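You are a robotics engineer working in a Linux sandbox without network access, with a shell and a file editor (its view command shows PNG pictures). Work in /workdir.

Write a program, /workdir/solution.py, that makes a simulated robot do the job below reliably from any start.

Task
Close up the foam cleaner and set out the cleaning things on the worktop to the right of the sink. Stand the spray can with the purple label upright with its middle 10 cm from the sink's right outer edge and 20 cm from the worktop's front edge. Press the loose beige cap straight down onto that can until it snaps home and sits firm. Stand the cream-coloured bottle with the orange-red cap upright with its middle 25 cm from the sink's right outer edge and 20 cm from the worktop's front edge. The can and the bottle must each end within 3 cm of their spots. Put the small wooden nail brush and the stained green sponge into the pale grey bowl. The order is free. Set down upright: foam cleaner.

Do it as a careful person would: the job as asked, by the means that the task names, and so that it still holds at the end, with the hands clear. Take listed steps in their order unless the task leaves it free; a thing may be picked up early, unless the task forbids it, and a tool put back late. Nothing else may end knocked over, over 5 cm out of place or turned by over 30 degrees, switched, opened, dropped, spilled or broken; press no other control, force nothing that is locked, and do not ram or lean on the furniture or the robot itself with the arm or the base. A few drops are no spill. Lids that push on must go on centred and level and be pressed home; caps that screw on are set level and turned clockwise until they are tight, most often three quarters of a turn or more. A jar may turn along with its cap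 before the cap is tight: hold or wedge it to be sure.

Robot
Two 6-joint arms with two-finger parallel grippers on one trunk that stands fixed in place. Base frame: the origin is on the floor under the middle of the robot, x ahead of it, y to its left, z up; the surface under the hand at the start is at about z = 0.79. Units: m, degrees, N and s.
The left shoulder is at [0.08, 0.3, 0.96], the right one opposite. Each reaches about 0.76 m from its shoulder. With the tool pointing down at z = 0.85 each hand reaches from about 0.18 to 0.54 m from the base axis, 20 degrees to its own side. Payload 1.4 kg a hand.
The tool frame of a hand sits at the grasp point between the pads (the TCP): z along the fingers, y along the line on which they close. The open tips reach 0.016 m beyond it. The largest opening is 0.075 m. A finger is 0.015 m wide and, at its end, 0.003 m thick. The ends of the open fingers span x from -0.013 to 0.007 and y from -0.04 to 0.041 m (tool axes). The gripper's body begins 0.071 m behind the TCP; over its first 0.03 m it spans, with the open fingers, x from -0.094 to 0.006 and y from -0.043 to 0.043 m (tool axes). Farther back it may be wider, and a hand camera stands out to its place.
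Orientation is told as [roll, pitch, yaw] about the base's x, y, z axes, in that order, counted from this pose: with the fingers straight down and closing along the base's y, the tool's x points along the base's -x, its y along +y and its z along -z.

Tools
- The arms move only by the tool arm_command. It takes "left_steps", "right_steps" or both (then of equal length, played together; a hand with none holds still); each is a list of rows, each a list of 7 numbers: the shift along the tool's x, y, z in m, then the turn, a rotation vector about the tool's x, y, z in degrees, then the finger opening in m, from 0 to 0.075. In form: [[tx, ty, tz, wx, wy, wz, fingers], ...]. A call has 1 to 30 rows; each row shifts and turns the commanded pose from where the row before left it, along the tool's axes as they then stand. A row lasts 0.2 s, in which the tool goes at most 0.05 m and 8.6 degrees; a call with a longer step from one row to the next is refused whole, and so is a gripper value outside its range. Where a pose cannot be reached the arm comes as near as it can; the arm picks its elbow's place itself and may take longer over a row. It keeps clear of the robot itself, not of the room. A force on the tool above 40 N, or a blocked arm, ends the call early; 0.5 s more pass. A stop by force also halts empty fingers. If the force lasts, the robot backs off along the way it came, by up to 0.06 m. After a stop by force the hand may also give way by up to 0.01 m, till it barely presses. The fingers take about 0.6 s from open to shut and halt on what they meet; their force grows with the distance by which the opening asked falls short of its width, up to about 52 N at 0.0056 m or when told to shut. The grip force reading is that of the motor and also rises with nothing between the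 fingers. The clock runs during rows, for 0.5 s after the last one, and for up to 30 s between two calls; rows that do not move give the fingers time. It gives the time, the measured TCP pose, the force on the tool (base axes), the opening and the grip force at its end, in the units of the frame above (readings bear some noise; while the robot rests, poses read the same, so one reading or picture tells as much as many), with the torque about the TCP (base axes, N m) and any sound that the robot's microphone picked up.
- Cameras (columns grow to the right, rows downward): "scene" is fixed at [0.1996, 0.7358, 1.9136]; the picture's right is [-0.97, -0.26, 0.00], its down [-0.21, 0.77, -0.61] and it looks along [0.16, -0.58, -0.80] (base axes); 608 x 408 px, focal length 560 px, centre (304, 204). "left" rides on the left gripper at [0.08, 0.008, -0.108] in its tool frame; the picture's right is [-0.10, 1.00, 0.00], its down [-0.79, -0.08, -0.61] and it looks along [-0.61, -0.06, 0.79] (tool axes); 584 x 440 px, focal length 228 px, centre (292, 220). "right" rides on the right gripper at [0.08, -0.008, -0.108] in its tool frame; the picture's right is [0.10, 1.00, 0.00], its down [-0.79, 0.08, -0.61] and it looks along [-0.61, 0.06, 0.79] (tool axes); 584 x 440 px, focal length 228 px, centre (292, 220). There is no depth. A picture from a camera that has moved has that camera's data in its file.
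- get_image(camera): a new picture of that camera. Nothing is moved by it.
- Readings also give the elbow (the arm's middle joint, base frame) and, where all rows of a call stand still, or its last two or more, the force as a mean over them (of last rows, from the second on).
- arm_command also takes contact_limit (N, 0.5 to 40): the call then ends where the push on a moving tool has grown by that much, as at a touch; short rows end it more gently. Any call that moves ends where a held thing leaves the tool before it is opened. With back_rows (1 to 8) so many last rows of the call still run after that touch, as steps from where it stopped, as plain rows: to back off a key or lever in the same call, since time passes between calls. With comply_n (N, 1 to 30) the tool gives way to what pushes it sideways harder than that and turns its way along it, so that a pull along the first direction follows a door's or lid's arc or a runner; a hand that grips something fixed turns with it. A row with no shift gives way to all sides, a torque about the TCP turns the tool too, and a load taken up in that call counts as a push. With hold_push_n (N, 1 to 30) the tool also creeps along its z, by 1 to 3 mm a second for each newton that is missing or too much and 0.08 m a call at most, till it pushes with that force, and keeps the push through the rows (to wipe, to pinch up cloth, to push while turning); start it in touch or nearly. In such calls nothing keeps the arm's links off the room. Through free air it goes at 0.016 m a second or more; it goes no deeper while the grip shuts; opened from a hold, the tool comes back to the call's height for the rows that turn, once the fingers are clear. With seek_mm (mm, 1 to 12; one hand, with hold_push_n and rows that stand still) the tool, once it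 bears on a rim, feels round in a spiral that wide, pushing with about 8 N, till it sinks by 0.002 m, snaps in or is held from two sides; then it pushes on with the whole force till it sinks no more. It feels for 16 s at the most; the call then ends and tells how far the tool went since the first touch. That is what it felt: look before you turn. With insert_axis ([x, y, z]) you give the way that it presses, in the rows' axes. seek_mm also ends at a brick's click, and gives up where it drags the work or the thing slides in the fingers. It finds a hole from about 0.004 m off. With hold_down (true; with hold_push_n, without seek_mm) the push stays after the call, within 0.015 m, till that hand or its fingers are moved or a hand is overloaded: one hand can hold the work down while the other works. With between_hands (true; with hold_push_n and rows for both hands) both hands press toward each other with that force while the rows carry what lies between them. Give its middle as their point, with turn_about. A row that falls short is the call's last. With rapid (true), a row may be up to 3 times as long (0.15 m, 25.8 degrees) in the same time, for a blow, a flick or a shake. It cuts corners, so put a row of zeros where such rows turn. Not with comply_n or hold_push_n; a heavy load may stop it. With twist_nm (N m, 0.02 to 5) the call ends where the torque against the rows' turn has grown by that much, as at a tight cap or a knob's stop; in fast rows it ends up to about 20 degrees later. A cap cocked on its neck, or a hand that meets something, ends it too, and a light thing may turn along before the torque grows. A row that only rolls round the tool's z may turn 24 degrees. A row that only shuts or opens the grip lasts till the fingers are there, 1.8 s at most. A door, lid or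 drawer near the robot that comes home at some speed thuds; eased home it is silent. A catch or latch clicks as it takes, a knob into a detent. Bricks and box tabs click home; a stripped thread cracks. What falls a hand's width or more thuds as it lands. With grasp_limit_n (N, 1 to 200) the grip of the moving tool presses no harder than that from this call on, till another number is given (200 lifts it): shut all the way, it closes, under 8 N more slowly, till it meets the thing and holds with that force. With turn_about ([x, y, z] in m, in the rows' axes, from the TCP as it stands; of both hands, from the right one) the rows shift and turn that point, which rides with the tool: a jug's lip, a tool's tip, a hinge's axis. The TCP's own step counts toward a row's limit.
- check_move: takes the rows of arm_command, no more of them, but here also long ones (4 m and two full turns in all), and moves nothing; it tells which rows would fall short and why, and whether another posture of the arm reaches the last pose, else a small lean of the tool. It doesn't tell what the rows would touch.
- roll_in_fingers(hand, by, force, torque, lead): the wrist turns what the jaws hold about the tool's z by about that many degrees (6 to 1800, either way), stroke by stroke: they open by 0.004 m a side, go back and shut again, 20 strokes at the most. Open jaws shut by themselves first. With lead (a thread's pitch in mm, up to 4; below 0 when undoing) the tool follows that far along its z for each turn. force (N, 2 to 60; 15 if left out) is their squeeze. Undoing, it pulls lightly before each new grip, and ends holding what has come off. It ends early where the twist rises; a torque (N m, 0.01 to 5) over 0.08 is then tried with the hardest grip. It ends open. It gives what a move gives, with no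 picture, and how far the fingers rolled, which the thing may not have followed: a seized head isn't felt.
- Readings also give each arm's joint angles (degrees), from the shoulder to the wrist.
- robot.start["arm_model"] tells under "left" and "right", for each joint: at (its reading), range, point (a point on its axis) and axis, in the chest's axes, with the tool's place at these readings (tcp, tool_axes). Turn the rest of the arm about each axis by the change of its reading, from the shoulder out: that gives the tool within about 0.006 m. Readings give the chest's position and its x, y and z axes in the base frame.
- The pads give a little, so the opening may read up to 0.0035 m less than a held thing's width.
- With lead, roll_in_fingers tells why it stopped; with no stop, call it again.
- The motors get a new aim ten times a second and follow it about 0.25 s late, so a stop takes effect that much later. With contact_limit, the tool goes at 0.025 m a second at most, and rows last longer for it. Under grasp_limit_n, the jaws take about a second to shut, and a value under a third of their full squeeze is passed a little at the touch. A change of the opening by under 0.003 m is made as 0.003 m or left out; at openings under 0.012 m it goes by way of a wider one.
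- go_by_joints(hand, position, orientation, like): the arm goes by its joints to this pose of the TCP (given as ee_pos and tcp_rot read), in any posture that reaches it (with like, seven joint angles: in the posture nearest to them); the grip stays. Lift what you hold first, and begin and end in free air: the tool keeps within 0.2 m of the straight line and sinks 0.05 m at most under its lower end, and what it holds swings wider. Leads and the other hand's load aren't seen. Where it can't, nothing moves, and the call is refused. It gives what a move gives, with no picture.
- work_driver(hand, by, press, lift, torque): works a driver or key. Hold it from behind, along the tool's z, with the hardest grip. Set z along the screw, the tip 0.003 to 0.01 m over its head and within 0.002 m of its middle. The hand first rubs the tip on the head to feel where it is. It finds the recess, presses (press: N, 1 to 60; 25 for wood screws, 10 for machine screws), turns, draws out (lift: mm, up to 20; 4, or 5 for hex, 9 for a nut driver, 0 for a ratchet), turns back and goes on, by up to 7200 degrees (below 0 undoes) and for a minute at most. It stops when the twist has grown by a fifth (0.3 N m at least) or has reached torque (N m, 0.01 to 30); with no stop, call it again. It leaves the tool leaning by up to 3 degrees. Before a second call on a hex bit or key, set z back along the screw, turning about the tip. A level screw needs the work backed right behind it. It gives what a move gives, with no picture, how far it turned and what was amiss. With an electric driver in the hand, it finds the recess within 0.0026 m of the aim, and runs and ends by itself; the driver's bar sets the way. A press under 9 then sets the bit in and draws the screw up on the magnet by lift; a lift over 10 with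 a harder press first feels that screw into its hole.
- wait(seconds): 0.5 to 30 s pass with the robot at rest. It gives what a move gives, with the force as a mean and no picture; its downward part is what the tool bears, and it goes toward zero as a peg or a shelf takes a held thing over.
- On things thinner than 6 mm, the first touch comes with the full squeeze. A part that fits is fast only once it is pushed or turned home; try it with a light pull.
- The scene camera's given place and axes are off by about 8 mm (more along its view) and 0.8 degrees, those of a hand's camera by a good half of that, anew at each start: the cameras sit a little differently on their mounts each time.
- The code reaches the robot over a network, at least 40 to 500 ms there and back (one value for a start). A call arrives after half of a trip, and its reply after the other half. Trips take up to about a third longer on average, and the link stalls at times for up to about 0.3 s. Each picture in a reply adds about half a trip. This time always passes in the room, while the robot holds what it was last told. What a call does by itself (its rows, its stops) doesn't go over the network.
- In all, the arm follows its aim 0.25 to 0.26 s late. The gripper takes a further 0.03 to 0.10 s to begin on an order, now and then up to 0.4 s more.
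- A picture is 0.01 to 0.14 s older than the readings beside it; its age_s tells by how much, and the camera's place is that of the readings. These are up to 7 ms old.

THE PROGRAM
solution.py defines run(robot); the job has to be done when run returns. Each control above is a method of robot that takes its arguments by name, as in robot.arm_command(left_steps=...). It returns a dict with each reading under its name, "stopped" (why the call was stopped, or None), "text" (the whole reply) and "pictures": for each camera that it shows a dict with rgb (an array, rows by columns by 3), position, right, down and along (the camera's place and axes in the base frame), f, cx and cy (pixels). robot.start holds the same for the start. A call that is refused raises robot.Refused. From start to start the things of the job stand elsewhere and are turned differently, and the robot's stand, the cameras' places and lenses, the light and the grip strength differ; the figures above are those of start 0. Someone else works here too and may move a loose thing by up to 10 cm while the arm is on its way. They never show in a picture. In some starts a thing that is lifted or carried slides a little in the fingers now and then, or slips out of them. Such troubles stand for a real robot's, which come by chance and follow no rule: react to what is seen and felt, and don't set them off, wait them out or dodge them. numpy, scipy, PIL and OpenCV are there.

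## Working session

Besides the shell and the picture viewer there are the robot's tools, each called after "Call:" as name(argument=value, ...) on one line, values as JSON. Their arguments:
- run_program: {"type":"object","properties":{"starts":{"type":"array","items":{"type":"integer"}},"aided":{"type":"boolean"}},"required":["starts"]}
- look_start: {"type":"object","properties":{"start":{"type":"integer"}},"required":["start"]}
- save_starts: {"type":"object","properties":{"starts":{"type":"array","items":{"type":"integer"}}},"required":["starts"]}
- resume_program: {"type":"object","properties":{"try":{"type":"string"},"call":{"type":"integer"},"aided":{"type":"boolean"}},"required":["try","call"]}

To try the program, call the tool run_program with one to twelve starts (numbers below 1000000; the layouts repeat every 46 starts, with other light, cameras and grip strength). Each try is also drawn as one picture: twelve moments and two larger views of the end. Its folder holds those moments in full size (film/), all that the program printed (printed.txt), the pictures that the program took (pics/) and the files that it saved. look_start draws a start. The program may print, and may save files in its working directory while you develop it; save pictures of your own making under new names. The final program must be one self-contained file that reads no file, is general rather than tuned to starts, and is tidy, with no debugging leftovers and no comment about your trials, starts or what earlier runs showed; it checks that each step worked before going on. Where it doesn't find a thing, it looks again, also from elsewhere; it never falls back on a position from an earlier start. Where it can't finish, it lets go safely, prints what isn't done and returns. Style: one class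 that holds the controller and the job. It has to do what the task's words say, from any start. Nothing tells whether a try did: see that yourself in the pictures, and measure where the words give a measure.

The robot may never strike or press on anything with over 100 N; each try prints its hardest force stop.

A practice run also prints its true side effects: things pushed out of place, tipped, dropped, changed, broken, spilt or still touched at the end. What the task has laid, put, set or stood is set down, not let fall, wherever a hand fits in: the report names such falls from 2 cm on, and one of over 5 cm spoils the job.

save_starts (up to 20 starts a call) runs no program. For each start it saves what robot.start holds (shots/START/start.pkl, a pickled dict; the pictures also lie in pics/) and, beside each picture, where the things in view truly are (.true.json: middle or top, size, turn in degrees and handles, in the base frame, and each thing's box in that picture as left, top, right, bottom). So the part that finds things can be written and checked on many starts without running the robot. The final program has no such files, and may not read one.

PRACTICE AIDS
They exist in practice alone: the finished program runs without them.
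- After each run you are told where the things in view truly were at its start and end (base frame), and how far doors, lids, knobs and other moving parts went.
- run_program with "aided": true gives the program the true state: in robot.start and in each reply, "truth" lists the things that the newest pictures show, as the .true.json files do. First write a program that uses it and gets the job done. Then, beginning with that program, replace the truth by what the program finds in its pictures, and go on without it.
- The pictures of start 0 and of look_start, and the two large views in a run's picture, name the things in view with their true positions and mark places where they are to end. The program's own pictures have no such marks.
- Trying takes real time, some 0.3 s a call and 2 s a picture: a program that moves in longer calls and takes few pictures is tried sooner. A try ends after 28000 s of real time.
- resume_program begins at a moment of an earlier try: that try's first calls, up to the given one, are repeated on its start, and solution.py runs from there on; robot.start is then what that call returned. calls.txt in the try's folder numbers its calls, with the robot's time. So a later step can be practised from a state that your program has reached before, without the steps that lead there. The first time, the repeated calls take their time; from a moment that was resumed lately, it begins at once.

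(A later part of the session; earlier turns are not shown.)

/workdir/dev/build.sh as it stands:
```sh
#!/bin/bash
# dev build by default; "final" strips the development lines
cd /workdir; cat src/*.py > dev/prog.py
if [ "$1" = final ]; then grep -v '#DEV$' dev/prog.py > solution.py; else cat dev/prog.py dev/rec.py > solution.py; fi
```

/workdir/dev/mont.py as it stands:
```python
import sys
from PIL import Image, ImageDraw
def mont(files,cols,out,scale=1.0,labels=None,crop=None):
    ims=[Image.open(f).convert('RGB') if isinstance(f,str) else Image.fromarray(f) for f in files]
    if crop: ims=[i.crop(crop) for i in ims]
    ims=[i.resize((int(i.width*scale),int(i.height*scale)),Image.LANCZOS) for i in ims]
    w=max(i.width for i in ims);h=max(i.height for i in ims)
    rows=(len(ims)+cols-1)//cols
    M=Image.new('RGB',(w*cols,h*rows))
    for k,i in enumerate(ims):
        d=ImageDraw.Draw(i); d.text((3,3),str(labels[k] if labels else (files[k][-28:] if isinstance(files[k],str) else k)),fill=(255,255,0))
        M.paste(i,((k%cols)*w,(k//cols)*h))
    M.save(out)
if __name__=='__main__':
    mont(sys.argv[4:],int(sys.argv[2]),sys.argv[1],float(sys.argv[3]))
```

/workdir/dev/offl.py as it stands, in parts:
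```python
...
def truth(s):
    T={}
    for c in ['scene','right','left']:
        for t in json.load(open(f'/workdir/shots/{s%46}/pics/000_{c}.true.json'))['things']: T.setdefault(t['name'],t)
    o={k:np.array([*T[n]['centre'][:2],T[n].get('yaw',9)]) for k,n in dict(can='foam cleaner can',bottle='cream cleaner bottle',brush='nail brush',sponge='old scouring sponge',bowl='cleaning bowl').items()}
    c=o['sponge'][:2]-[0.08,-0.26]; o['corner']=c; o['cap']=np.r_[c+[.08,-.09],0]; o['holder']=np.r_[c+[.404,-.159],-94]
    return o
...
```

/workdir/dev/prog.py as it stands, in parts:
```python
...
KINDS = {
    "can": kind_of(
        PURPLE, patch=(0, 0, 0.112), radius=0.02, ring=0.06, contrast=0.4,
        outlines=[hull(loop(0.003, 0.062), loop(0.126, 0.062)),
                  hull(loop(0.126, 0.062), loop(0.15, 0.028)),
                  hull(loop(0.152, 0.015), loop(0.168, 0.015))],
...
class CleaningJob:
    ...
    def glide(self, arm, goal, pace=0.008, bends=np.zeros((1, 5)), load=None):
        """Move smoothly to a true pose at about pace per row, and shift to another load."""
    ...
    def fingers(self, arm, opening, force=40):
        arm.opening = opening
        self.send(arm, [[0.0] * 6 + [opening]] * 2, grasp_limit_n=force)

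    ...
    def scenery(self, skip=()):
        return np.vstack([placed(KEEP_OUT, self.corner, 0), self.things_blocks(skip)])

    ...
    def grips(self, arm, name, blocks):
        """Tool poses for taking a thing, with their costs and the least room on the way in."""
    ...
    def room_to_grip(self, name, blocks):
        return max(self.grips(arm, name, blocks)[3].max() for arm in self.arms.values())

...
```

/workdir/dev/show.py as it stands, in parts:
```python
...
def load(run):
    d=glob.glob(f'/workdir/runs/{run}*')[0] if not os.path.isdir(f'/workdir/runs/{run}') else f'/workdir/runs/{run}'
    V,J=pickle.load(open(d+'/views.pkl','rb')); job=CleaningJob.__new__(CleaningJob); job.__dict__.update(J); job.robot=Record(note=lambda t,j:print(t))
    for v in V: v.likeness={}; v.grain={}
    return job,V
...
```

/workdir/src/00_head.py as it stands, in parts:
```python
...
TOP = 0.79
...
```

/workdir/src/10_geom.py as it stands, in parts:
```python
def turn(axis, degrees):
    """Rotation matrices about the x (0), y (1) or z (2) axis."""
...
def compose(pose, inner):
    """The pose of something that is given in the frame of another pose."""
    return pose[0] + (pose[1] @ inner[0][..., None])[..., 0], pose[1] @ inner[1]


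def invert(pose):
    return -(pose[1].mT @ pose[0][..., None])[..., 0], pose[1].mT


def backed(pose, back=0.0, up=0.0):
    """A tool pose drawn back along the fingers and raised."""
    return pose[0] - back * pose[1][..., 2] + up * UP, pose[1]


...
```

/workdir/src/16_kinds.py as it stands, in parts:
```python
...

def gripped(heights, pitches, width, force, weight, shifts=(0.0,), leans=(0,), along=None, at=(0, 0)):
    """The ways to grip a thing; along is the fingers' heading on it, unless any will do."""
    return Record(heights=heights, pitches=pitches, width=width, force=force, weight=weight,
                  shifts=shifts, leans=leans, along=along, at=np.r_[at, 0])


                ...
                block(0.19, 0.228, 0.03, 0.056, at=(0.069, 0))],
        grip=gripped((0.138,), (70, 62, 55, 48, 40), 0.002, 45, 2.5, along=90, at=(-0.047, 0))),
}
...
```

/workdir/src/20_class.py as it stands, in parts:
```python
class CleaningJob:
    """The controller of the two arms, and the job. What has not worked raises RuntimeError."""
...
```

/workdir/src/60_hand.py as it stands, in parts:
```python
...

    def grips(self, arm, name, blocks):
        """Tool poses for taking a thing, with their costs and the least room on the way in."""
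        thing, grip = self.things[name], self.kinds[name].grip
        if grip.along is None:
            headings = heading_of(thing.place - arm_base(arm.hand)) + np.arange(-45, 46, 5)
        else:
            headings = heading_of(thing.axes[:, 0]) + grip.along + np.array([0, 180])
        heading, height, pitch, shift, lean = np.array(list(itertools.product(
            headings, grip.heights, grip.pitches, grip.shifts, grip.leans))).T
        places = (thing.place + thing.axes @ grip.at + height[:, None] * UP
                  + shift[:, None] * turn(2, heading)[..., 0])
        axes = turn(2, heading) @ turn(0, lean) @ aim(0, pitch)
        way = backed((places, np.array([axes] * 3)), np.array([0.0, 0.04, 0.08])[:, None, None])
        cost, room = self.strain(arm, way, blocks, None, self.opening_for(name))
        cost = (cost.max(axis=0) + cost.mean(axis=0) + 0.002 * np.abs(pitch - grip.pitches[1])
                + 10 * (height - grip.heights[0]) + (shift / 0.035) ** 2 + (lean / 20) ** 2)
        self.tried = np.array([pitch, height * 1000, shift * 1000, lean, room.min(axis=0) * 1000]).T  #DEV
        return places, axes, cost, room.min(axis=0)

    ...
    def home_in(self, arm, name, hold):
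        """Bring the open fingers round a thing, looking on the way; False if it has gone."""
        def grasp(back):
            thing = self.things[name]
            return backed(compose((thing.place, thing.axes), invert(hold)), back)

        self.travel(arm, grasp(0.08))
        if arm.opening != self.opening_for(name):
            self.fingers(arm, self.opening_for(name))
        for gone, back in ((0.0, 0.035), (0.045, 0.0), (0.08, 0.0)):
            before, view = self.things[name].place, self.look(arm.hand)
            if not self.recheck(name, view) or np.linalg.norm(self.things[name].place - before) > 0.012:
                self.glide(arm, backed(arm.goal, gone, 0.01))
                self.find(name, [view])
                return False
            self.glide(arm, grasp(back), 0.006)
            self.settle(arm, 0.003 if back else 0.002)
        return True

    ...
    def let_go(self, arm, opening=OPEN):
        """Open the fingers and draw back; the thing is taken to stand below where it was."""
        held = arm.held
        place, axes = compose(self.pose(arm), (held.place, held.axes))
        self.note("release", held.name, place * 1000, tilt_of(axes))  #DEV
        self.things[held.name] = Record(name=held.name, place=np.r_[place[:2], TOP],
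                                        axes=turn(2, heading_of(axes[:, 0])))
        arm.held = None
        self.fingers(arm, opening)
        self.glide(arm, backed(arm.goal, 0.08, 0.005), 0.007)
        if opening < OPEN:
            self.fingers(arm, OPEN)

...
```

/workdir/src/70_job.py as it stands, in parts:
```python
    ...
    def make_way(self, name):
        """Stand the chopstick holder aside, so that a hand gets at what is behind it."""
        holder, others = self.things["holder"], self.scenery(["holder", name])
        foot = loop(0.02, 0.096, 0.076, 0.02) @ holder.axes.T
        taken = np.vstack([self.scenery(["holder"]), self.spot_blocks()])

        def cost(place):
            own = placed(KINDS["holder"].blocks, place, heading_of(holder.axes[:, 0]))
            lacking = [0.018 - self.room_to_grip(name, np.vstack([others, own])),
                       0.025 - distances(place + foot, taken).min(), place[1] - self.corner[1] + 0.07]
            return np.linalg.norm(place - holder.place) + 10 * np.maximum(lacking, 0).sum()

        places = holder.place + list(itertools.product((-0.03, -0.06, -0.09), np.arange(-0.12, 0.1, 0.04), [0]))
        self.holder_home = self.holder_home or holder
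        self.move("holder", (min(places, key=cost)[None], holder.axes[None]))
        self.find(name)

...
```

```bash
cd /workdir/dev; cat > t_way.py <<'EOF'
from offl import *
st=pickle.load(open('/workdir/shots/0/start.pkl','rb'))
s=9
job=CleaningJob(Record(start=st)); T=truth(s); job.corner=np.r_[T['corner'],TOP]
for n in ('can','bottle','bowl','cap','holder'): job.things[n]=Record(name=n,place=np.r_[T[n][:2],TOP],axes=turn(2,T[n][2]))
arm=job.arms['right']; H=job.things['holder']; home=H.place
g=KINDS['holder'].grip; g.pitches=(48,42,36,30,24); g.heights=(.138,.142); g.shifts=(0,-.01,.01,.02)
job.grips(arm,'holder',job.scenery()); t=job.tried[:len(job.tried)//2]; print(t[t[:,4]>0].round(1).tolist())
for yaw in (-94,-80,-66):
  print('yaw',yaw,'cols dv',np.arange(0,.13,.02))
  for du in (-.03,-.05,-.07,-.09,-.11):
    o=''
    for dv in np.arange(0,.13,.02):
        H.place=home+[du,dv,0]; H.axes=turn(2,yaw)
        o+='  %3.0f/%3.0f'%(job.room_to_grip('can',job.scenery(['can']))*1000,job.room_to_grip('holder',job.scenery(['holder']))*1000)
    print('%.2f'%du,o)
EOF
python3 t_way.py
```

```text
[[42.0, 138.0, -10.0, 0.0, 2.7], [36.0, 138.0, 0.0, 0.0, 5.4], [36.0, 138.0, -10.0, 0.0, 0.5], [36.0, 138.0, 10.0, 0.0, 7.9], [30.0, 138.0, 0.0, 0.0, 1.4], [30.0, 138.0, 10.0, 0.0, 6.0], [24.0, 138.0, 10.0, 0.0, 1.6], [42.0, 142.0, -10.0, 0.0, 4.7], [36.0, 142.0, 0.0, 0.0, 9.2], [36.0, 142.0, -10.0, 0.0, 2.4], [36.0, 142.0, 10.0, 0.0, 7.9], [30.0, 142.0, 0.0, 0.0, 5.4], [30.0, 142.0, -10.0, 0.0, 0.1], [30.0, 142.0, 10.0, 0.0, 7.5], [24.0, 142.0, 0.0, 0.0, 1.6], [24.0, 142.0, 10.0, 0.0, 4.7]]
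yaw -94 cols dv [0.   0.02 0.04 0.06 0.08 0.1  0.12]
-0.03   -12/ 57   -4/ 57   -1/ 58    4/ 60    9/ 58   13/ 48   17/ 41
-0.05    -7/ 77   -2/ 77    5/ 78    9/ 80   12/ 65   15/ 53   17/ 44
-0.07    -2/ 90    7/ 87    7/ 86   11/ 82   14/ 70   17/ 56   17/ 54
-0.09    -2/ 91    7/ 88    9/ 86   14/ 85   17/ 72   17/ 63   17/ 54
-0.11    -2/ 91    7/ 89   12/ 86   14/ 85   17/ 78   17/ 66   17/ 66
yaw -80 cols dv [0.   0.02 0.04 0.06 0.08 0.1  0.12]
-0.03   -13/ 72   -9/ 68   -5/ 66    5/ 68    9/ 70   14/ 74   17/ 63
-0.05    -9/ 92   -2/ 88    0/ 86    7/ 87   11/ 84   14/ 80   17/ 63
-0.07    -6/102   -2/ 95    7/ 90    9/ 87   14/ 85   17/ 80   17/ 68
-0.09    -2/101    7/ 96   10/ 90   12/ 86   14/ 86   17/ 79   17/ 68
-0.11    -1/ 99    8/ 96   12/ 91   14/ 89   17/ 86   17/ 79   17/ 68
yaw -66 cols dv [0.   0.02 0.04 0.06 0.08 0.1  0.12]
-0.03   -18/ 82   -9/ 76   -6/ 74   -2/ 75    7/ 78   14/ 81   17/ 71
-0.05    -9/101   -9/ 96   -2/ 94    7/ 94   12/ 90   14/ 83   17/ 71
-0.07    -8/113   -2/106    6/101    9/ 94   14/ 90   17/ 82   17/ 70
-0.09    -2/115    5/107    9/100   12/ 96   14/ 89   17/ 80   17/ 70
-0.11    -2/112    7/105    9/ 98   14/ 94   17/ 91   17/ 81   17/ 70
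```

```bash
cd /workdir; python3 - <<'EOF'
def sub(f,a,b,n=1):
    s=open('/workdir/src/'+f).read(); assert s.count(a)>=1,(f,a); open('/workdir/src/'+f,'w').write(s.replace(a,b) if n==0 else s.replace(a,b,n))
sub('16_kinds.py','gripped((0.138,), (70, 62, 55, 48, 40), 0.002, 45, 2.5, along=90, at=(-0.047, 0))','gripped((0.139,), (42, 36, 30), 0.002, 45, 2.5, shifts=(0.0, 0.008), along=90, at=(-0.047, 0))')
sub('70_job.py','0.018 - self.room_to_grip','0.015 - self.room_to_grip')
sub('70_job.py','itertools.product((-0.03, -0.06, -0.09), np.arange(-0.12, 0.1, 0.04), [0])','itertools.product((-0.03, -0.06, -0.09), np.arange(-0.1, 0.1, 0.03), [0])')
EOF
bash dev/build.sh; cd dev; python3 fake.py 9 | cut -c1-120 | sed -n 11,45p; python3 fake.py 3 5 14 | cut -c1-260
```

```text
release sponge [ 576.  -405.6  820. ] 0.00
grip holder right 0.80 5 [ 36.  139.    0.    0.    6.4]
travel right [612.7 -97.6 976. ] room [45.4 29.9 29.9]
gripped holder 2.00 0.00
travel right [587.3 -22.1 943. ] room [ 8.8  8.8 39. ]
release holder [584. -69. 788.] 0.00
grip can right 1.22 16 [15.  90.  -8.   0.   2.7]
travel right [ 706.3 -190.4  900.7] room [32.6 26.4 26.4]
gripped can 62.00 0.00
travel right [463.7 -94.9 894. ] room [ 8.2  8.2 42.4]
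release can [470. -90. 788.] 0.00
stood can [-0. -0.  0.]
grip holder right 1.07 12 [ 36. 139.   8.   0.  10.]
travel right [530.7 -18.2 976. ] room [31.4 27.2 27.2]
gripped holder 2.00 0.00
travel right [ 675.3 -102.7  943. ] room [30.1 13.5 13.5]
release holder [ 664. -149.  788.] 0.00
grip cap right 1.18 32 [62.  29.   0.   0.   3.1]
travel right [315.2 -94.2 889.6] room [-6.4 -6.4 42.9]
gripped cap 61.00 0.00
travel right [ 470.  -90. 1009.] room [29.  17.2 24.9]
release cap [470. -90. 918.] 0.00
travel right [466.3 -91.9 998.6] room [39.4 14.6 14.6]
press 3 [-0. -0. -0.] [-0.3, 0.3, 0.5] False
press 7 [-0. -0. -0.] [-0.3, 0.3, 0.5] False
press 11 [-0. -0. -0.] [-0.3, 0.3, 0.5] False
press 15 [-0. -0. -0.] [-0.3, 0.3, 0.5] True
press 19 [0. 0. 0.] [-0.3, 0.3, 0.5] True
grip bottle right 0.79 16 [  3.  228.    0.    0.    5.6]
travel right [ 657.1  -60.2 1022.2] room [34.5 18.6 18.6]
gripped bottle 30.00 0.00
travel right [ 470. -240. 1032.] room [11.3 11.3 39. ]
release bottle [ 470. -240.  788.] 0.00
stood bottle [-0. -0.  0.]
travel right [ 375.1 -129.6  983. ] room [30.9 30.9 61. ]
3 br r 0.71 [60 26 0 0 6]|sp r 1.03 [60 23 0 0 3]|ho r 0.80 [ 36 139 0 0 6.4]|ca r 1.32 [15 90 -8 0 2.7]|ho r 2.67 [ 42 139 0 0 1.4]|ca r 1.18 [62 29 0 0 3.1]|bo r 0.79 [ 3 228 0 0 5.6] room 4 rows 967 t16
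5 br r 0.66 [70 26 0 0 6]|sp r 0.97 [70 23 0 0 3]|ca l 1.25 [37 90 -8 0 2.6]|ca l 1.18 [62 29 0 0 3.1]|bo l 0.70 [ 9 228 0 0 5.6] room 3 rows 807 t10
14 br r 0.66 [70 26 0 0 6]|sp r 0.98 [70 23 0 0 3]|ca r 1.07 [15 90 -8 0 2.7]|ca l 1.19 [62 29 0 0 3.1]|bo l 0.69 [ 22 228 0 0 5.5] room 10 rows 832 t12
```

```bash
cd /workdir; cat > dev/ed.py <<'EOF'
def sub(f,a,b,n=1):
    s=open('/workdir/src/'+f).read(); assert s.count(a)>=1,(f,a); open('/workdir/src/'+f,'w').write(s.replace(a,b) if n==0 else s.replace(a,b,n))
EOF
cd dev; python3 - <<'EOF'
from ed import sub
sub('16_kinds.py','''leans=(0,), along=None, at=(0, 0)):
    """The ways to grip a thing; along is the fingers' heading on it, unless any will do."""
''','''leans=(0,), along=None, at=(0, 0),
            rise=0.0):
    """The ways to grip a thing.

    Along is the fingers' heading on it, unless any will do; rise is the share of the way in and
    out that goes straight down and up instead of along the fingers.
    """
''')
sub('16_kinds.py','at=np.r_[at, 0])','at=np.r_[at, 0], rise=rise)')
sub('16_kinds.py','along=90, at=(-0.047, 0))','along=90, at=(-0.047, 0),\n                     rise=0.65)')
sub('60_hand.py','''    def grips(self''','''    def drawn_off(self, name, pose, distance):
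        """A tool pose on the way to or from a grip on a thing."""
        rise = self.kinds[name].grip.rise
        return backed(pose, distance * (1 - rise), distance * rise)

    def grips(self''')
sub('60_hand.py','way = backed((places, np.array([axes] * 3)), np.array','way = self.drawn_off(name, (places, np.array([axes] * 3)), np.array')
sub('60_hand.py','return backed(compose((thing.place, thing.axes), invert(hold)), back)','return self.drawn_off(name, compose((thing.place, thing.axes), invert(hold)), back)')
sub('60_hand.py','self.glide(arm, backed(arm.goal, gone, 0.01))','self.glide(arm, backed(self.drawn_off(name, arm.goal, gone), up=0.01))')
sub('60_hand.py','self.glide(arm, backed(arm.goal, 0.08, 0.005), 0.007)','self.glide(arm, backed(self.drawn_off(held.name, arm.goal, 0.08), up=0.005), 0.007)')
EOF
bash build.sh; python3 fake.py 3 9 | cut -c1-260;  python3 fake.py 9 | grep -E "travel" | cut -c1-100 | tail -14
```

```text
3 br r 0.71 [60 26 0 0 6]|sp r 1.03 [60 23 0 0 3]|ho r 0.82 [ 30 139 8 0 5.5]|ca r 1.32 [15 90 -8 0 2.7]|ho r 2.71 [ 42 139 0 0 1.4]|ca r 1.18 [62 29 0 0 3.1]|bo r 0.79 [ 3 228 0 0 5.6] room -4 rows 989 t16
9 br r 0.69 [70 26 0 0 6]|sp r 1.01 [60 23 0 0 3]|ho r 0.82 [ 30 139 8 0 5.5]|ca r 1.22 [15 90 -8 0 2.7]|ho r 1.02 [ 36 139 8 0 10]|ca r 1.18 [62 29 0 0 3.1]|bo r 0.79 [ 3 228 0 0 5.6] room 8 rows 952 t16
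travel right [595.3 -22.7 943. ] room [ 8.8  8.8 39. ]
travel right [ 706.3 -190.4  900.7] room [40.9 26.4 26.4]
travel right [463.7 -94.9 894. ] room [ 8.2  8.2 42.4]
travel right [572.7 -21.1 997.5] room [31.4 31.4 40.1]
travel right [ 675.3 -102.7  943. ] room [30.1 13.5 13.5]
travel right [315.2 -94.2 889.6] room [15.9 15.9 42.9]
travel right [ 470.  -90. 1009.] room [29.  17.2 24.9]
travel right [466.3 -91.9 998.6] room [39.4 14.6 14.6]
travel right [ 657.1  -60.2 1022.2] room [34.5 18.6 18.6]
travel right [ 470. -240. 1032.] room [11.3 11.3 39. ]
travel right [ 375.1 -129.6  983. ] room [30.9 30.9 61. ]
travel right [ 367.4 -246.9 1103. ] room [61.  57.6 99. ]
travel right [ 495.7 -390.9  960.8] room [99.  44.5 44.5]
travel right [ 210. -520. 1030.] room [44.5 44.5 51.1]
```

```bash
cd /workdir; ls; ls src dev runs; wc -l src/*.py
```

```text
dev
pics
runs
shots
solution.py
src
start0
dev:
ba.py
build.sh
devbase.py
ed.py
exp3.py
exp4.py
explore1.py
explore2.py
fake.py
fitkin.py
kin.py
maps
meas.py
meas2.py
mont.py
offl.py
plog.py
prog.py
rec.py
show.py
src_v1
t_cal.py
t_gap.py
t_gl.py
t_h2.py
t_h3.py
t_held.py
t_holder.py
t_load.py
t_search.py
t_there.py
t_way.py
tab.py
vis.py

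runs:
004_start0
005_start1
005_start11
005_start14
005_start16
005_start3
005_start34
005_start35
005_start39
005_start40
005_start42
005_start5
005_start6
006_start1
007_start1
008_start1
009_start1
010_start0
010_start1
010_start11
010_start14
010_start39
010_start6
011_start14
012_start48
012_start50
012_start51
012_start53
012_start54
012_start56
012_start57
012_start58
012_start59
012_start60
012_start61
012_start62
013_start57
014_start57

src:
00_head.py
10_geom.py
15_shapes.py
16_kinds.py
20_class.py
30_calib.py
40_see.py
45_things.py
50_move.py
55_find.py
60_hand.py
70_job.py
90_run.py
   65 src/00_head.py
  221 src/10_geom.py
   30 src/15_shapes.py
  142 src/16_kinds.py
   47 src/20_class.py
  254 src/30_calib.py
   34 src/40_see.py
  126 src/45_things.py
  150 src/50_move.py
  117 src/55_find.py
  209 src/60_hand.py
  199 src/70_job.py
    4 src/90_run.py
 1598 total
```

```bash
cd /workdir; cat src/00_head.py src/16_kinds.py src/20_class.py
```

```text
"""Close the foam cleaner and set out the cleaning things beside the sink.

The arms' readings are off by degrees, so the program first matches the grain of the
worktop and the wall between its pictures and works out each arm's true geometry from
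that. Things are then found by colour and fitted by their outlines, and every move is
checked against what stands around. Lengths are in metres and angles in degrees.
"""
import collections
import contextlib
import itertools
from types import SimpleNamespace as Record

import cv2
import numpy as np
from scipy.spatial.transform import Rotation

TOP = 0.79
UP = np.array([0.0, 0.0, 1.0])
OPEN = 0.075
BRUSHING = -0.002

# Where things are to stand, from the corner of the front edge and the sink's right edge.
SPOTS = {"can": np.array([0.20, -0.10]), "bottle": np.array([0.20, -0.25])}
ON_SPOT = 0.018
TRIES = 6

# The arms.
SIDE = {"left": 1.0, "right": -1.0}
UPPER_ARM, FOREARM, WRIST, SHOULDER, ELBOW_BEND = 0.264, 0.25225, 0.074, 0.02, 13.76
TOOL = np.array([0.044, 0.0, 0.1663])
JOINT_RANGE = np.array([[-148, -88, ELBOW_BEND, -88, -88, -118], [148, 118, 175, 88, 88, 118]])
JOINT_GIVE = np.degrees(1 / np.array([80.0, 80.0, 80.0, 10.0, 10.0, 10.0]))
JOINT_LAG = np.array([0.2, 0.5, 0.4, 0.4, 0.28, 0.26])
# An arm that stands still under a greater load counts as blocked.
STANDING_LOAD = 3.7
UNREAD_GIVE = np.array([0.06, 0.1, 0.4])
POINTING_DOWN = np.diag([-1.0, 1.0, -1.0])
CAMERA_PLACE = {hand: np.array([0.08, 0.008 * side, -0.1076]) for hand, side in SIDE.items()}
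CAMERA_AXES = {
    "left": Rotation.from_rotvec([-28.42, -31.36, 91.76], degrees=True).as_matrix(),
    "right": Rotation.from_rotvec([-30.56, -27.73, 81.10], degrees=True).as_matrix(),
}
# An arm's errors: joint zeros, shift and tilt of its base, unread give of three joints per
# N m, shift and turn of its camera.
ERROR_MEAN = np.r_[np.zeros(11), UNREAD_GIVE, np.zeros(6)]
ERROR_SPREAD = np.array([2.0] * 6 + [0.008] * 3 + [0.7] * 2 + [0.04, 0.08, 0.2]
                        + [0.004] * 3 + [0.35] * 3)
ARM_PLAY = np.array([0.0006] * 3 + [np.radians(0.15)] * 3)
SCENE_PLAY = np.array([0.008] * 3 + [np.radians(0.7)] * 3)

# Fitting outlines.
FIT_STEPS = 7
COLOUR_NOISE = np.array([0.02, 0.02, 0.07], np.float32)
STEP_FILTER = np.array([[-0.15, -0.35, -0.5, 0, 0.5, 0.35, 0.15]], np.float32)
PLAIN_CONTRAST = 0.3
SURE = 0.85

# The first round of pictures: hand, place, heading, pitch and roll.
SURVEY = [
    ("left", (0.33, 0.30, 1.00), 0, 75, 0), ("right", (0.33, -0.30, 1.00), 0, 75, 0),
    ("left", (0.28, 0.24, 1.04), -45, 66, 10), ("right", (0.29, -0.42, 1.04), -20, 70, 0),
    ("left", (0.27, 0.16, 1.04), -30, 72, 25), ("right", (0.27, -0.18, 1.04), 25, 70, -25),
    ("left", (0.37, 0.14, 1.06), -32, 50, 0), ("right", (0.37, -0.14, 1.06), 32, 50, 0),
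    ("left", (0.45, 0.17, 1.10), -5, 30, 0), ("right", (0.47, -0.19, 1.10), 5, 30, 0),
]


def loop(height, length, width=None, corner=None, count=32):
    """Points round a level rectangle with rounded corners; a circle if only a length is given."""
    width = length if width is None else width
    corner = width / 2 if corner is None else corner
    angle = (np.arange(count) + 0.5) * 2 * np.pi / count
    way = np.column_stack([np.cos(angle), np.sin(angle)])
    flat = np.sign(way) * [length / 2 - corner, width / 2 - corner] + corner * way
    return np.column_stack([flat, np.full(count, height)])


def hull(*loops):
    return np.vstack(loops)


def block(low, high, length, width=None, corner=0.0, at=(0.0, 0.0), heading=0.0):
    """An upright block with rounded corners; a cylinder if only a length is given."""
    if width is None:
        width, corner = length, length / 2
    return [*at, low, high, length, width, corner, heading]


def placed(blocks, place, heading):
    blocks = np.array(blocks)
    blocks[:, :2] = blocks[:, :2] @ turn(2, heading)[:2, :2].T + place[:2]
    return blocks + [0, 0, place[2], place[2], 0, 0, 0, heading]


# Colours as redness, blueness and brightness against the worktop, and their spread.
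PURPLE = (0.38, 0.5, -0.6), (0.11, 0.16, 0.6)
ORANGE_RED = (0.53, -0.1, -0.42), (0.09, 0.08, 0.4)
BEIGE = (0.005, -0.082, 0.15), (0.022, 0.022, 0.3)
WOOD = (0.178, -0.24, 0.0), (0.035, 0.045, 0.4)
GREEN = (-0.43, -0.12, -0.65), (0.1, 0.09, 0.5)
PALE_GREY = (-0.023, 0.042, 0.24), (0.02, 0.022, 0.22)
DARK_BROWN = (0.2, -0.09, -1.0), (0.07, 0.08, 0.25)

CAP_SEAT = 0.13


def gripped(heights, pitches, width, force, weight, shifts=(0.0,), leans=(0,), along=None, at=(0, 0),
            rise=0.0):
    """The ways to grip a thing.

    Along is the fingers' heading on it, unless any will do; rise is the share of the way in and
    out that goes straight down and up instead of along the fingers.
    """
    return Record(heights=heights, pitches=pitches, width=width, force=force, weight=weight,
                  shifts=shifts, leans=leans, along=along, at=np.r_[at, 0], rise=rise)


def kind_of(colour, patch, radius, ring, contrast, outlines, blocks, bands=(), turns=(), span=0.9, grip=None):
    """A kind of thing, about the middle of its foot.

    It is found, up to span from the sink, by a patch of its colour and at the given turns on that
    patch (none if it is round), and fitted by the outlines of convex pieces and by bands on its
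    near side, which show with the given contrast. The blocks are the room that it takes.
    """
    return Record(colour=colour, patch=patch, radius=radius, ring=ring, contrast=contrast, turns=turns,
                  span=span, outlines=outlines, bands=bands, blocks=blocks, grip=grip)


LENGTHWISE = dict(shifts=(0.0, -0.012, 0.012, -0.024, 0.024), leans=(0, -10, 10, -20, 20), along=0)
KINDS = {
    "can": kind_of(
        PURPLE, patch=(0, 0, 0.112), radius=0.02, ring=0.06, contrast=0.4,
        outlines=[hull(loop(0.003, 0.062), loop(0.126, 0.062)),
                  hull(loop(0.126, 0.062), loop(0.15, 0.028)),
                  hull(loop(0.152, 0.015), loop(0.168, 0.015))],
        bands=[loop(0.016, 0.062), loop(0.098, 0.062)],
        blocks=[block(0, 0.128, 0.062), block(0.128, 0.142, 0.05), block(0.142, 0.17, 0.028)],
        grip=gripped((0.09, 0.105), (45, 37, 30, 22, 15, 8), 0.062, 45, 3.2, shifts=(0.0, -0.008))),
    "capped can": kind_of(
        PURPLE, patch=(0, 0, 0.112), radius=0.02, ring=0.06, contrast=0.4,
        outlines=[hull(loop(0.003, 0.062), loop(CAP_SEAT + 0.0445, 0.061)), loop(CAP_SEAT + 0.0445, 0.06)],
        bands=[loop(0.016, 0.062), loop(0.098, 0.062), loop(0.126, 0.062)],
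        blocks=[block(0, CAP_SEAT + 0.046, 0.062)],
        grip=gripped((0.09, 0.105), (37, 30, 22, 15), 0.062, 45, 3.3)),
    "cap": kind_of(
        BEIGE, patch=(0, 0, 0.042), radius=0.022, ring=0.04, contrast=0.28,
        outlines=[hull(loop(0, 0.061), loop(0.0445, 0.06)), loop(0.0445, 0.06)],
        blocks=[block(0, 0.046, 0.061)],
        grip=gripped((0.029,), (70, 62, 55, 48), 0.061, 3, 0.1)),
    "bottle": kind_of(
        ORANGE_RED, patch=(0, 0, 0.232), radius=0.01, ring=0.024, contrast=0.38, turns=range(0, 180, 30),
        outlines=[hull(loop(0.221, 0.031), loop(0.244, 0.031)),
                  hull(*(loop(z, 0.081) * [1, 0.62, 1] for z in (0, 0.06, 0.1, 0.14, 0.178)),
                       loop(0.215, 0.029))],
        blocks=[block(0, 0.182, 0.08, 0.046, 0.022), block(0.182, 0.2, 0.066, 0.04, 0.019),
                block(0.2, 0.214, 0.044, 0.034, 0.017), block(0.214, 0.244, 0.031)],
        grip=gripped((0.228,), (30, 22, 15, 9, 3), 0.03, 45, 4.4)),
    "brush": kind_of(
        WOOD, patch=(0, 0, 0.03), radius=0.018, ring=0.03, contrast=0.41, turns=(0,),
        outlines=[hull(loop(0.016, 0.095, 0.036, 0.013), loop(0.031, 0.095, 0.036, 0.013),
                       loop(0.034, 0.089, 0.03, 0.013))],
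        blocks=[block(0, 0.034, 0.095, 0.036, 0.012)],
        grip=gripped((0.026,), (80, 70, 60, 50), 0.036, 25, 0.4, **LENGTHWISE)),
    "sponge": kind_of(
        GREEN, patch=(0, 0, 0.031), radius=0.028, ring=0.05, contrast=0.42, turns=(0,),
        outlines=[hull(loop(0.001, 0.097, 0.061, 0.005), loop(0.031, 0.097, 0.061, 0.005))],
        blocks=[block(0, 0.034, 0.097, 0.061, 0.005)],
        grip=gripped((0.023,), (80, 70, 60, 50), 0.06, 10, 0.2, **LENGTHWISE)),
    "bowl": kind_of(
        PALE_GREY, patch=(0, 0, 0.066), radius=0.06, ring=0.136, contrast=0.32,
        outlines=[loop(0.068, 0.148),
                  hull(loop(0.068, 0.148), loop(0.04, 0.136), loop(0.02, 0.107), loop(0.004, 0.063))],
        blocks=[block(0, 0.068, 0.15)]),
    "holder": kind_of(
        DARK_BROWN, patch=(0.068, 0, 0.2), radius=0.015, ring=0.024, contrast=0.4,
        turns=range(0, 360, 30), span=0.42,
        outlines=[hull(loop(0, 0.096, 0.076, 0.002), loop(0.15, 0.096, 0.076, 0.002)),
                  loop(0.15, 0.096, 0.076, 0.002)],
        blocks=[block(0, 0.105, 0.096, 0.076), block(0, 0.15, 0.048, 0.076, at=(0.024, 0)),
                block(0, 0.15, 0.002, 0.076, at=(-0.047, 0)), block(0, 0.15, 0.096, 0.002, at=(0, 0.037)),
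                block(0, 0.15, 0.096, 0.002, at=(0, -0.037)), block(0.15, 0.19, 0.03, 0.056, at=(0.052, 0)),
                block(0.19, 0.228, 0.03, 0.056, at=(0.069, 0))],
        grip=gripped((0.139,), (42, 36, 30), 0.002, 45, 2.5, shifts=(0.0, 0.008), along=90, at=(-0.047, 0),
                     rise=0.65)),
}

# Room to keep out of, from the corner of the front edge and the sink's right edge: the wall
# with its kerb, the sink, the taps, and what is stored along the wall.
WORKTOP_DEPTH = 0.578
KEEP_OUT = [
    block(0, 1.2, 0.2, 3.0, at=(WORKTOP_DEPTH + 0.1, 0)),
    block(0, 0.11, 0.2, 3.0, at=(WORKTOP_DEPTH + 0.078, 0)),
    block(0, 0.075, 0.36, 0.5, at=(0.3, 0.31)),
    block(0, 0.4, 0.3, 0.18, at=(0.43, 0.39)),
    block(0, 0.08, 0.055, at=(0.508, 0.062)),
    block(0, 0.33, 0.024, at=(0.508, 0.062)),
    block(0.23, 0.335, 0.17, 0.026, 0.01, at=(0.44, 0.09), heading=157),
    block(0, 0.24, 0.02, at=(0.373, 0.119)),
    block(0, 0.2, 0.046, 0.08, 0.022, at=(0.527, -0.046)),
    block(0.2, 0.254, 0.034, at=(0.527, -0.046)),
    block(0, 0.37, 0.12, at=(0.503, -0.472)),
]
# Where to look, from that corner, for a thing that has not been seen.
HIDING_PLACES = [(0.5, -0.2, 0.1), (0.33, -0.12, 0.06), (0.12, -0.2, 0.04), (0.25, -0.5, 0.04), (0.5, -0.12, 0.12)]
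ROBOT_BODY = np.array([block(0, 0.81, 0.32, 1.2)]
                      + [block(0, 1.1, 0.09, at=arm_base(hand)[:2]) for hand in SIDE])
EDGE_ROUNDING = np.array([0.003, -0.002, 0.0])


class CleaningJob:
    """The controller of the two arms, and the job. What has not worked raises RuntimeError."""

    def __init__(self, robot):
        self.robot = robot
        self.reading = robot.start
        self.arms = {
            hand: Record(hand=hand, error=ERROR_MEAN, mean=ERROR_MEAN,
                         certainty=np.diag(ERROR_SPREAD ** -2), command=self.read_pose(hand),
                         lead=np.zeros(6), trim=np.zeros(6), load=0.0, opening=OPEN, held=None)
            for hand in SIDE}
        for arm in self.arms.values():
            arm.aims, arm.goal = self.joints(arm), self.pose(arm)
        self.planes = {"top": sheet([0.84, 0.5, TOP], [0, -1, 0], [-1, 0, 0], 1.3, 0.64, 0.002)}
        self.map, self.scene_pose, self.white, self.corner = [], None, {}, None
        self.kinds, self.things = dict(KINDS), {}
        self.in_bowl, self.holder_home, self.snapped, self.reviewed = {}, None, False, False
        self.random = np.random.default_rng(0)

    def note(self, *words):  #DEV
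        text = " ".join(np.array2string(w, precision=1, suppress_small=True) if isinstance(w, np.ndarray)  #DEV
                        else "%.2f" % w if isinstance(w, float) else str(w) for w in words)  #DEV
        if hasattr(self.robot, "note"): self.robot.note(text, self)  #DEV

    def read_pose(self, hand):
        axes = Rotation.from_euler("xyz", self.reading[hand + "_tcp_rot"], degrees=True).as_matrix()
        return np.array(self.reading[hand + "_ee_pos"], float), axes @ POINTING_DOWN

    def joints(self, arm):
        return inverse(arm.hand, *self.read_pose(arm.hand))[0]

    def pose(self, arm):
        """The true pose of an arm's tool."""
        return true_tool(arm.hand, self.joints(arm), arm.error, arm.load)

    def width(self, arm):
        return self.reading[arm.hand + "_grip_width"]

    def body(self, arm, q, opening):
        """Spheres that cover an arm and its hand."""
        joints = forward(arm.hand, q)[1]
        place, axes = true_tool(arm.hand, q, arm.error)
        hand = hand_spheres(opening)
        centres = ARM_SPHERES[:, :5] @ joints, place[..., None, :] + hand[:, :3] @ axes.mT
        return np.concatenate(centres, axis=-2), np.r_[ARM_SPHERES[:, 5], hand[:, 3]]
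```

```bash
cd /workdir; cat src/70_job.py src/90_run.py
```

```text
    # ----------------------------------------------------------------------- job

    def know(self, *names):
        """Bring up to date where everything stands, and find these things if need be."""
        self.glance()
        for name in names:
            if name not in self.things:
                self.find(name)

    def into_bowl(self, name):
        """Lay a thing into the bowl, to one side so that the next finds room beside it."""
        first = next(iter(self.in_bowl.values()), None)

        def targets(height):
            places, axes = self.any_way_round(self.things["bowl"].place + height * UP)
            if first is None:
                return places + 0.014 * axes[..., 1], axes
            return places[:2] - 0.012 * first[:, 1], first @ turn(2, np.array([0, 180]))

        self.know("bowl")
        if name not in self.things:
            if self.seen_in_bowl(name, self.view_of(self.middle("bowl"))):
                self.in_bowl[name] = np.eye(3)
                return
            self.find(name)
        arm = self.pick(name, targets(0.04))
        for _ in range(3):
            before = self.things["bowl"].place
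            place, axes = self.carry(arm, targets(0.095), skip=["bowl"])
            if self.confirm("bowl", self.see_held(arm)):
                break
        else:
            raise RuntimeError("the bowl does not keep its place")
        place = place + self.things["bowl"].place - before
        self.hold_at(arm, place - (0.06 if first is None else 0.025) * UP, axes)
        self.set_down(arm, 0.04, min(KINDS[name].grip.width + 0.012, OPEN))
        del self.things[name]
        if not self.seen_in_bowl(name, self.look(arm.hand)):
            raise RuntimeError(f"the {name} is not seen in the bowl")
        self.in_bowl[name] = axes

    def on_spot(self, name):
        return (name in self.things
                and np.linalg.norm((self.things[name].place - self.corner)[:2] - SPOTS[name]) < ON_SPOT)

    def make_way(self, name):
        """Stand the chopstick holder aside, so that a hand gets at what is behind it."""
        holder, others = self.things["holder"], self.scenery(["holder", name])
        foot = loop(0.02, 0.096, 0.076, 0.02) @ holder.axes.T
        taken = np.vstack([self.scenery(["holder"]), self.spot_blocks()])

        def cost(place):
            own = placed(KINDS["holder"].blocks, place, heading_of(holder.axes[:, 0]))
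            lacking = [0.015 - self.room_to_grip(name, np.vstack([others, own])),
                       0.025 - distances(place + foot, taken).min(), place[1] - self.corner[1] + 0.07]
            return np.linalg.norm(place - holder.place) + 10 * np.maximum(lacking, 0).sum()

        places = holder.place + list(itertools.product((-0.03, -0.06, -0.09), np.arange(-0.1, 0.1, 0.03), [0]))
        self.holder_home = self.holder_home or holder
        self.move("holder", (min(places, key=cost)[None], holder.axes[None]))
        self.find(name)

    def holder_is_back(self):
        if self.holder_home is None:
            return True
        holder = self.things.get("holder")
        return holder is not None and (np.linalg.norm(holder.place - self.holder_home.place) < 0.025
                                       and holder.axes[:, 0] @ self.holder_home.axes[:, 0] > 0.96)

    def put_holder_back(self):
        self.know("holder")
        self.move("holder", (self.holder_home.place[None] - [0.01, 0, 0], self.holder_home.axes[None]))

    def stand(self, name):
        """Stand a thing on its spot, once nothing is in the way."""
        self.know(name)
        spot = self.corner + [*SPOTS[name], 0]
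        for other in {"can", "cap", "bottle", "brush", "sponge"} & set(self.things) - {name}:
            blocks = self.things_blocks(skip=set(self.things) - {other})
            if distances(spot + 0.02 * UP, blocks) < 0.05:
                self.move(other, self.free_spot(other, self.things[other].place))
        if "holder" in self.things and (
                self.room_to_grip(name, self.scenery()) <= BRUSHING < self.room_to_grip(name, self.scenery(["holder"]))):
            self.make_way(name)
        self.move(name, self.any_way_round(spot))
        self.note("stood", name, (self.things[name].place - spot) * 1000)  #DEV
        if not self.on_spot(name):
            raise RuntimeError(f"the {name} has missed its spot")

    def set_cap(self):
        """Set the cap on the can, centred and level."""
        def above(height):
            return self.things["can"].place + (CAP_SEAT + height) * UP

        arm = self.pick("cap", self.any_way_round(above(0.02)))
        for _ in range(3):
            axes = self.carry(arm, self.any_way_round(above(0.06)))[1]
            if self.confirm("can", self.see_held(arm)):
                break
        else:
            raise RuntimeError("the can does not keep its place")
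        self.hold_at(arm, above(0.045), axes)
        self.hold_at(arm, above(0.02), axes, 0.002)
        if not self.recheck("can", self.see_held(arm)):
            self.glide(arm, backed(arm.goal, up=0.04))
            raise RuntimeError("the can is not under the cap")
        self.hold_at(arm, above(0.008), axes, 0.0015)
        self.set_down(arm, 0.01)
        self.things["cap"] = self.cap_on_can()
        self.confirm("cap", self.look(arm.hand))

    def press_cap(self):
        """Press on the middle of the cap with shut fingers, harder and harder till it snaps."""
        top, options = self.things["can"].place + (CAP_SEAT + 0.048) * UP, []
        for arm in self.arms.values():
            axes = aim(heading_of(top - arm_base(arm.hand)), np.arange(76, 50, -4))
            places = top - axes @ [0.002, 0, 0.016]
            cost = self.strain(arm, (places + 0.015 * UP, axes), self.scenery(), None, 0.0)[0]
            cost += 0.03 * np.arange(len(cost)) + 0.5 * np.linalg.norm(top - arm.goal[0])
            options += [(cost[k], arm, (places[k], axes[k])) for k in [cost.argmin()]]
        _, arm, touch = min(options, key=lambda option: option[0])
        self.park(self.other(arm))
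        self.fingers(arm, 0.0, 10)
        self.travel(arm, backed(touch, up=0.015))
        self.settle(arm, 0.002)
        self.glide(arm, touch, 0.004)
        for force in range(3, 40, 4):
            firm = self.snapped and force > 12
            self.glide(arm, touch, load=-force)
            self.note("press", force, (self.pose(arm)[0] - touch[0]) * 1000, self.reading[arm.hand + "_wrist_force"], self.snapped)  #DEV
            if firm:
                break
        self.glide(arm, touch, load=0.0)
        self.glide(arm, backed(touch, 0.02, 0.015))
        self.fingers(arm, OPEN)
        return self.look(arm.hand)

    def close_can(self):
        """Put the cap on the can and press it home."""
        self.know("can", "cap")
        if self.things["cap"].place[2] < TOP + CAP_SEAT / 2:
            self.snapped = False
            self.set_cap()
        if self.things["cap"].place[2] < TOP + CAP_SEAT / 2:
            raise RuntimeError("the cap has come off the can")
        view = self.press_cap()
        if not self.snapped:
            raise RuntimeError("the cap has not snapped home")
        del self.things["cap"]
        self.kinds["can"] = KINDS["capped can"]
        self.confirm("can", view)

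    def review(self):
        """Look once more at all that is done, and take the hands away."""
        for name in ("can", "bottle", "bowl"):
            if name in self.things:
                view = self.view_of(self.middle(name))
                self.confirm(name, view)
                if name == "bowl" and self.in_bowl and not self.seen_in_bowl([*self.in_bowl][-1], view):
                    self.in_bowl.popitem()
        for arm in self.arms.values():
            self.park(arm)
        self.reviewed = True

    def open_steps(self):
        """What is still to do, in order."""
        steps = [
            ("put the brush into the bowl", "brush" in self.in_bowl, lambda: self.into_bowl("brush")),
            ("put the sponge into the bowl", "sponge" in self.in_bowl, lambda: self.into_bowl("sponge")),
            ("stand the can on its spot", self.on_spot("can"), lambda: self.stand("can")),
            ("put the chopstick holder back", self.holder_is_back(), self.put_holder_back),
            ("press the cap onto the can", self.kinds["can"] is KINDS["capped can"], self.close_can),
            ("stand the bottle on its spot", self.on_spot("bottle"), lambda: self.stand("bottle")),
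            ("check the result", self.reviewed, self.review),
        ]
        return {what: step for what, done, step in steps if not done}

    def work(self):
        """Do each step till it has worked or its tries are used up; say what is left undone."""
        tries = collections.Counter()
        try:
            self.survey()
            while steps := [step for step in self.open_steps().items() if tries[step[0]] < TRIES]:
                what, step = steps[0]
                tries[what] += 1
                self.reviewed = False
                try:
                    step()
                except RuntimeError as trouble:
                    print(f"A try to {what} has failed: {trouble}.")
                    self.note("TROUBLE", trouble)  #DEV
                    self.recover()
        except Exception as error:
            print(f"The job is given up: {error}.")
            import traceback; print(traceback.format_exc()[-700:])  #DEV
            self.recover()
        for what in self.open_steps():
            print(f"Not done: {what}.")


def run(robot):
    CleaningJob(robot).work()
```

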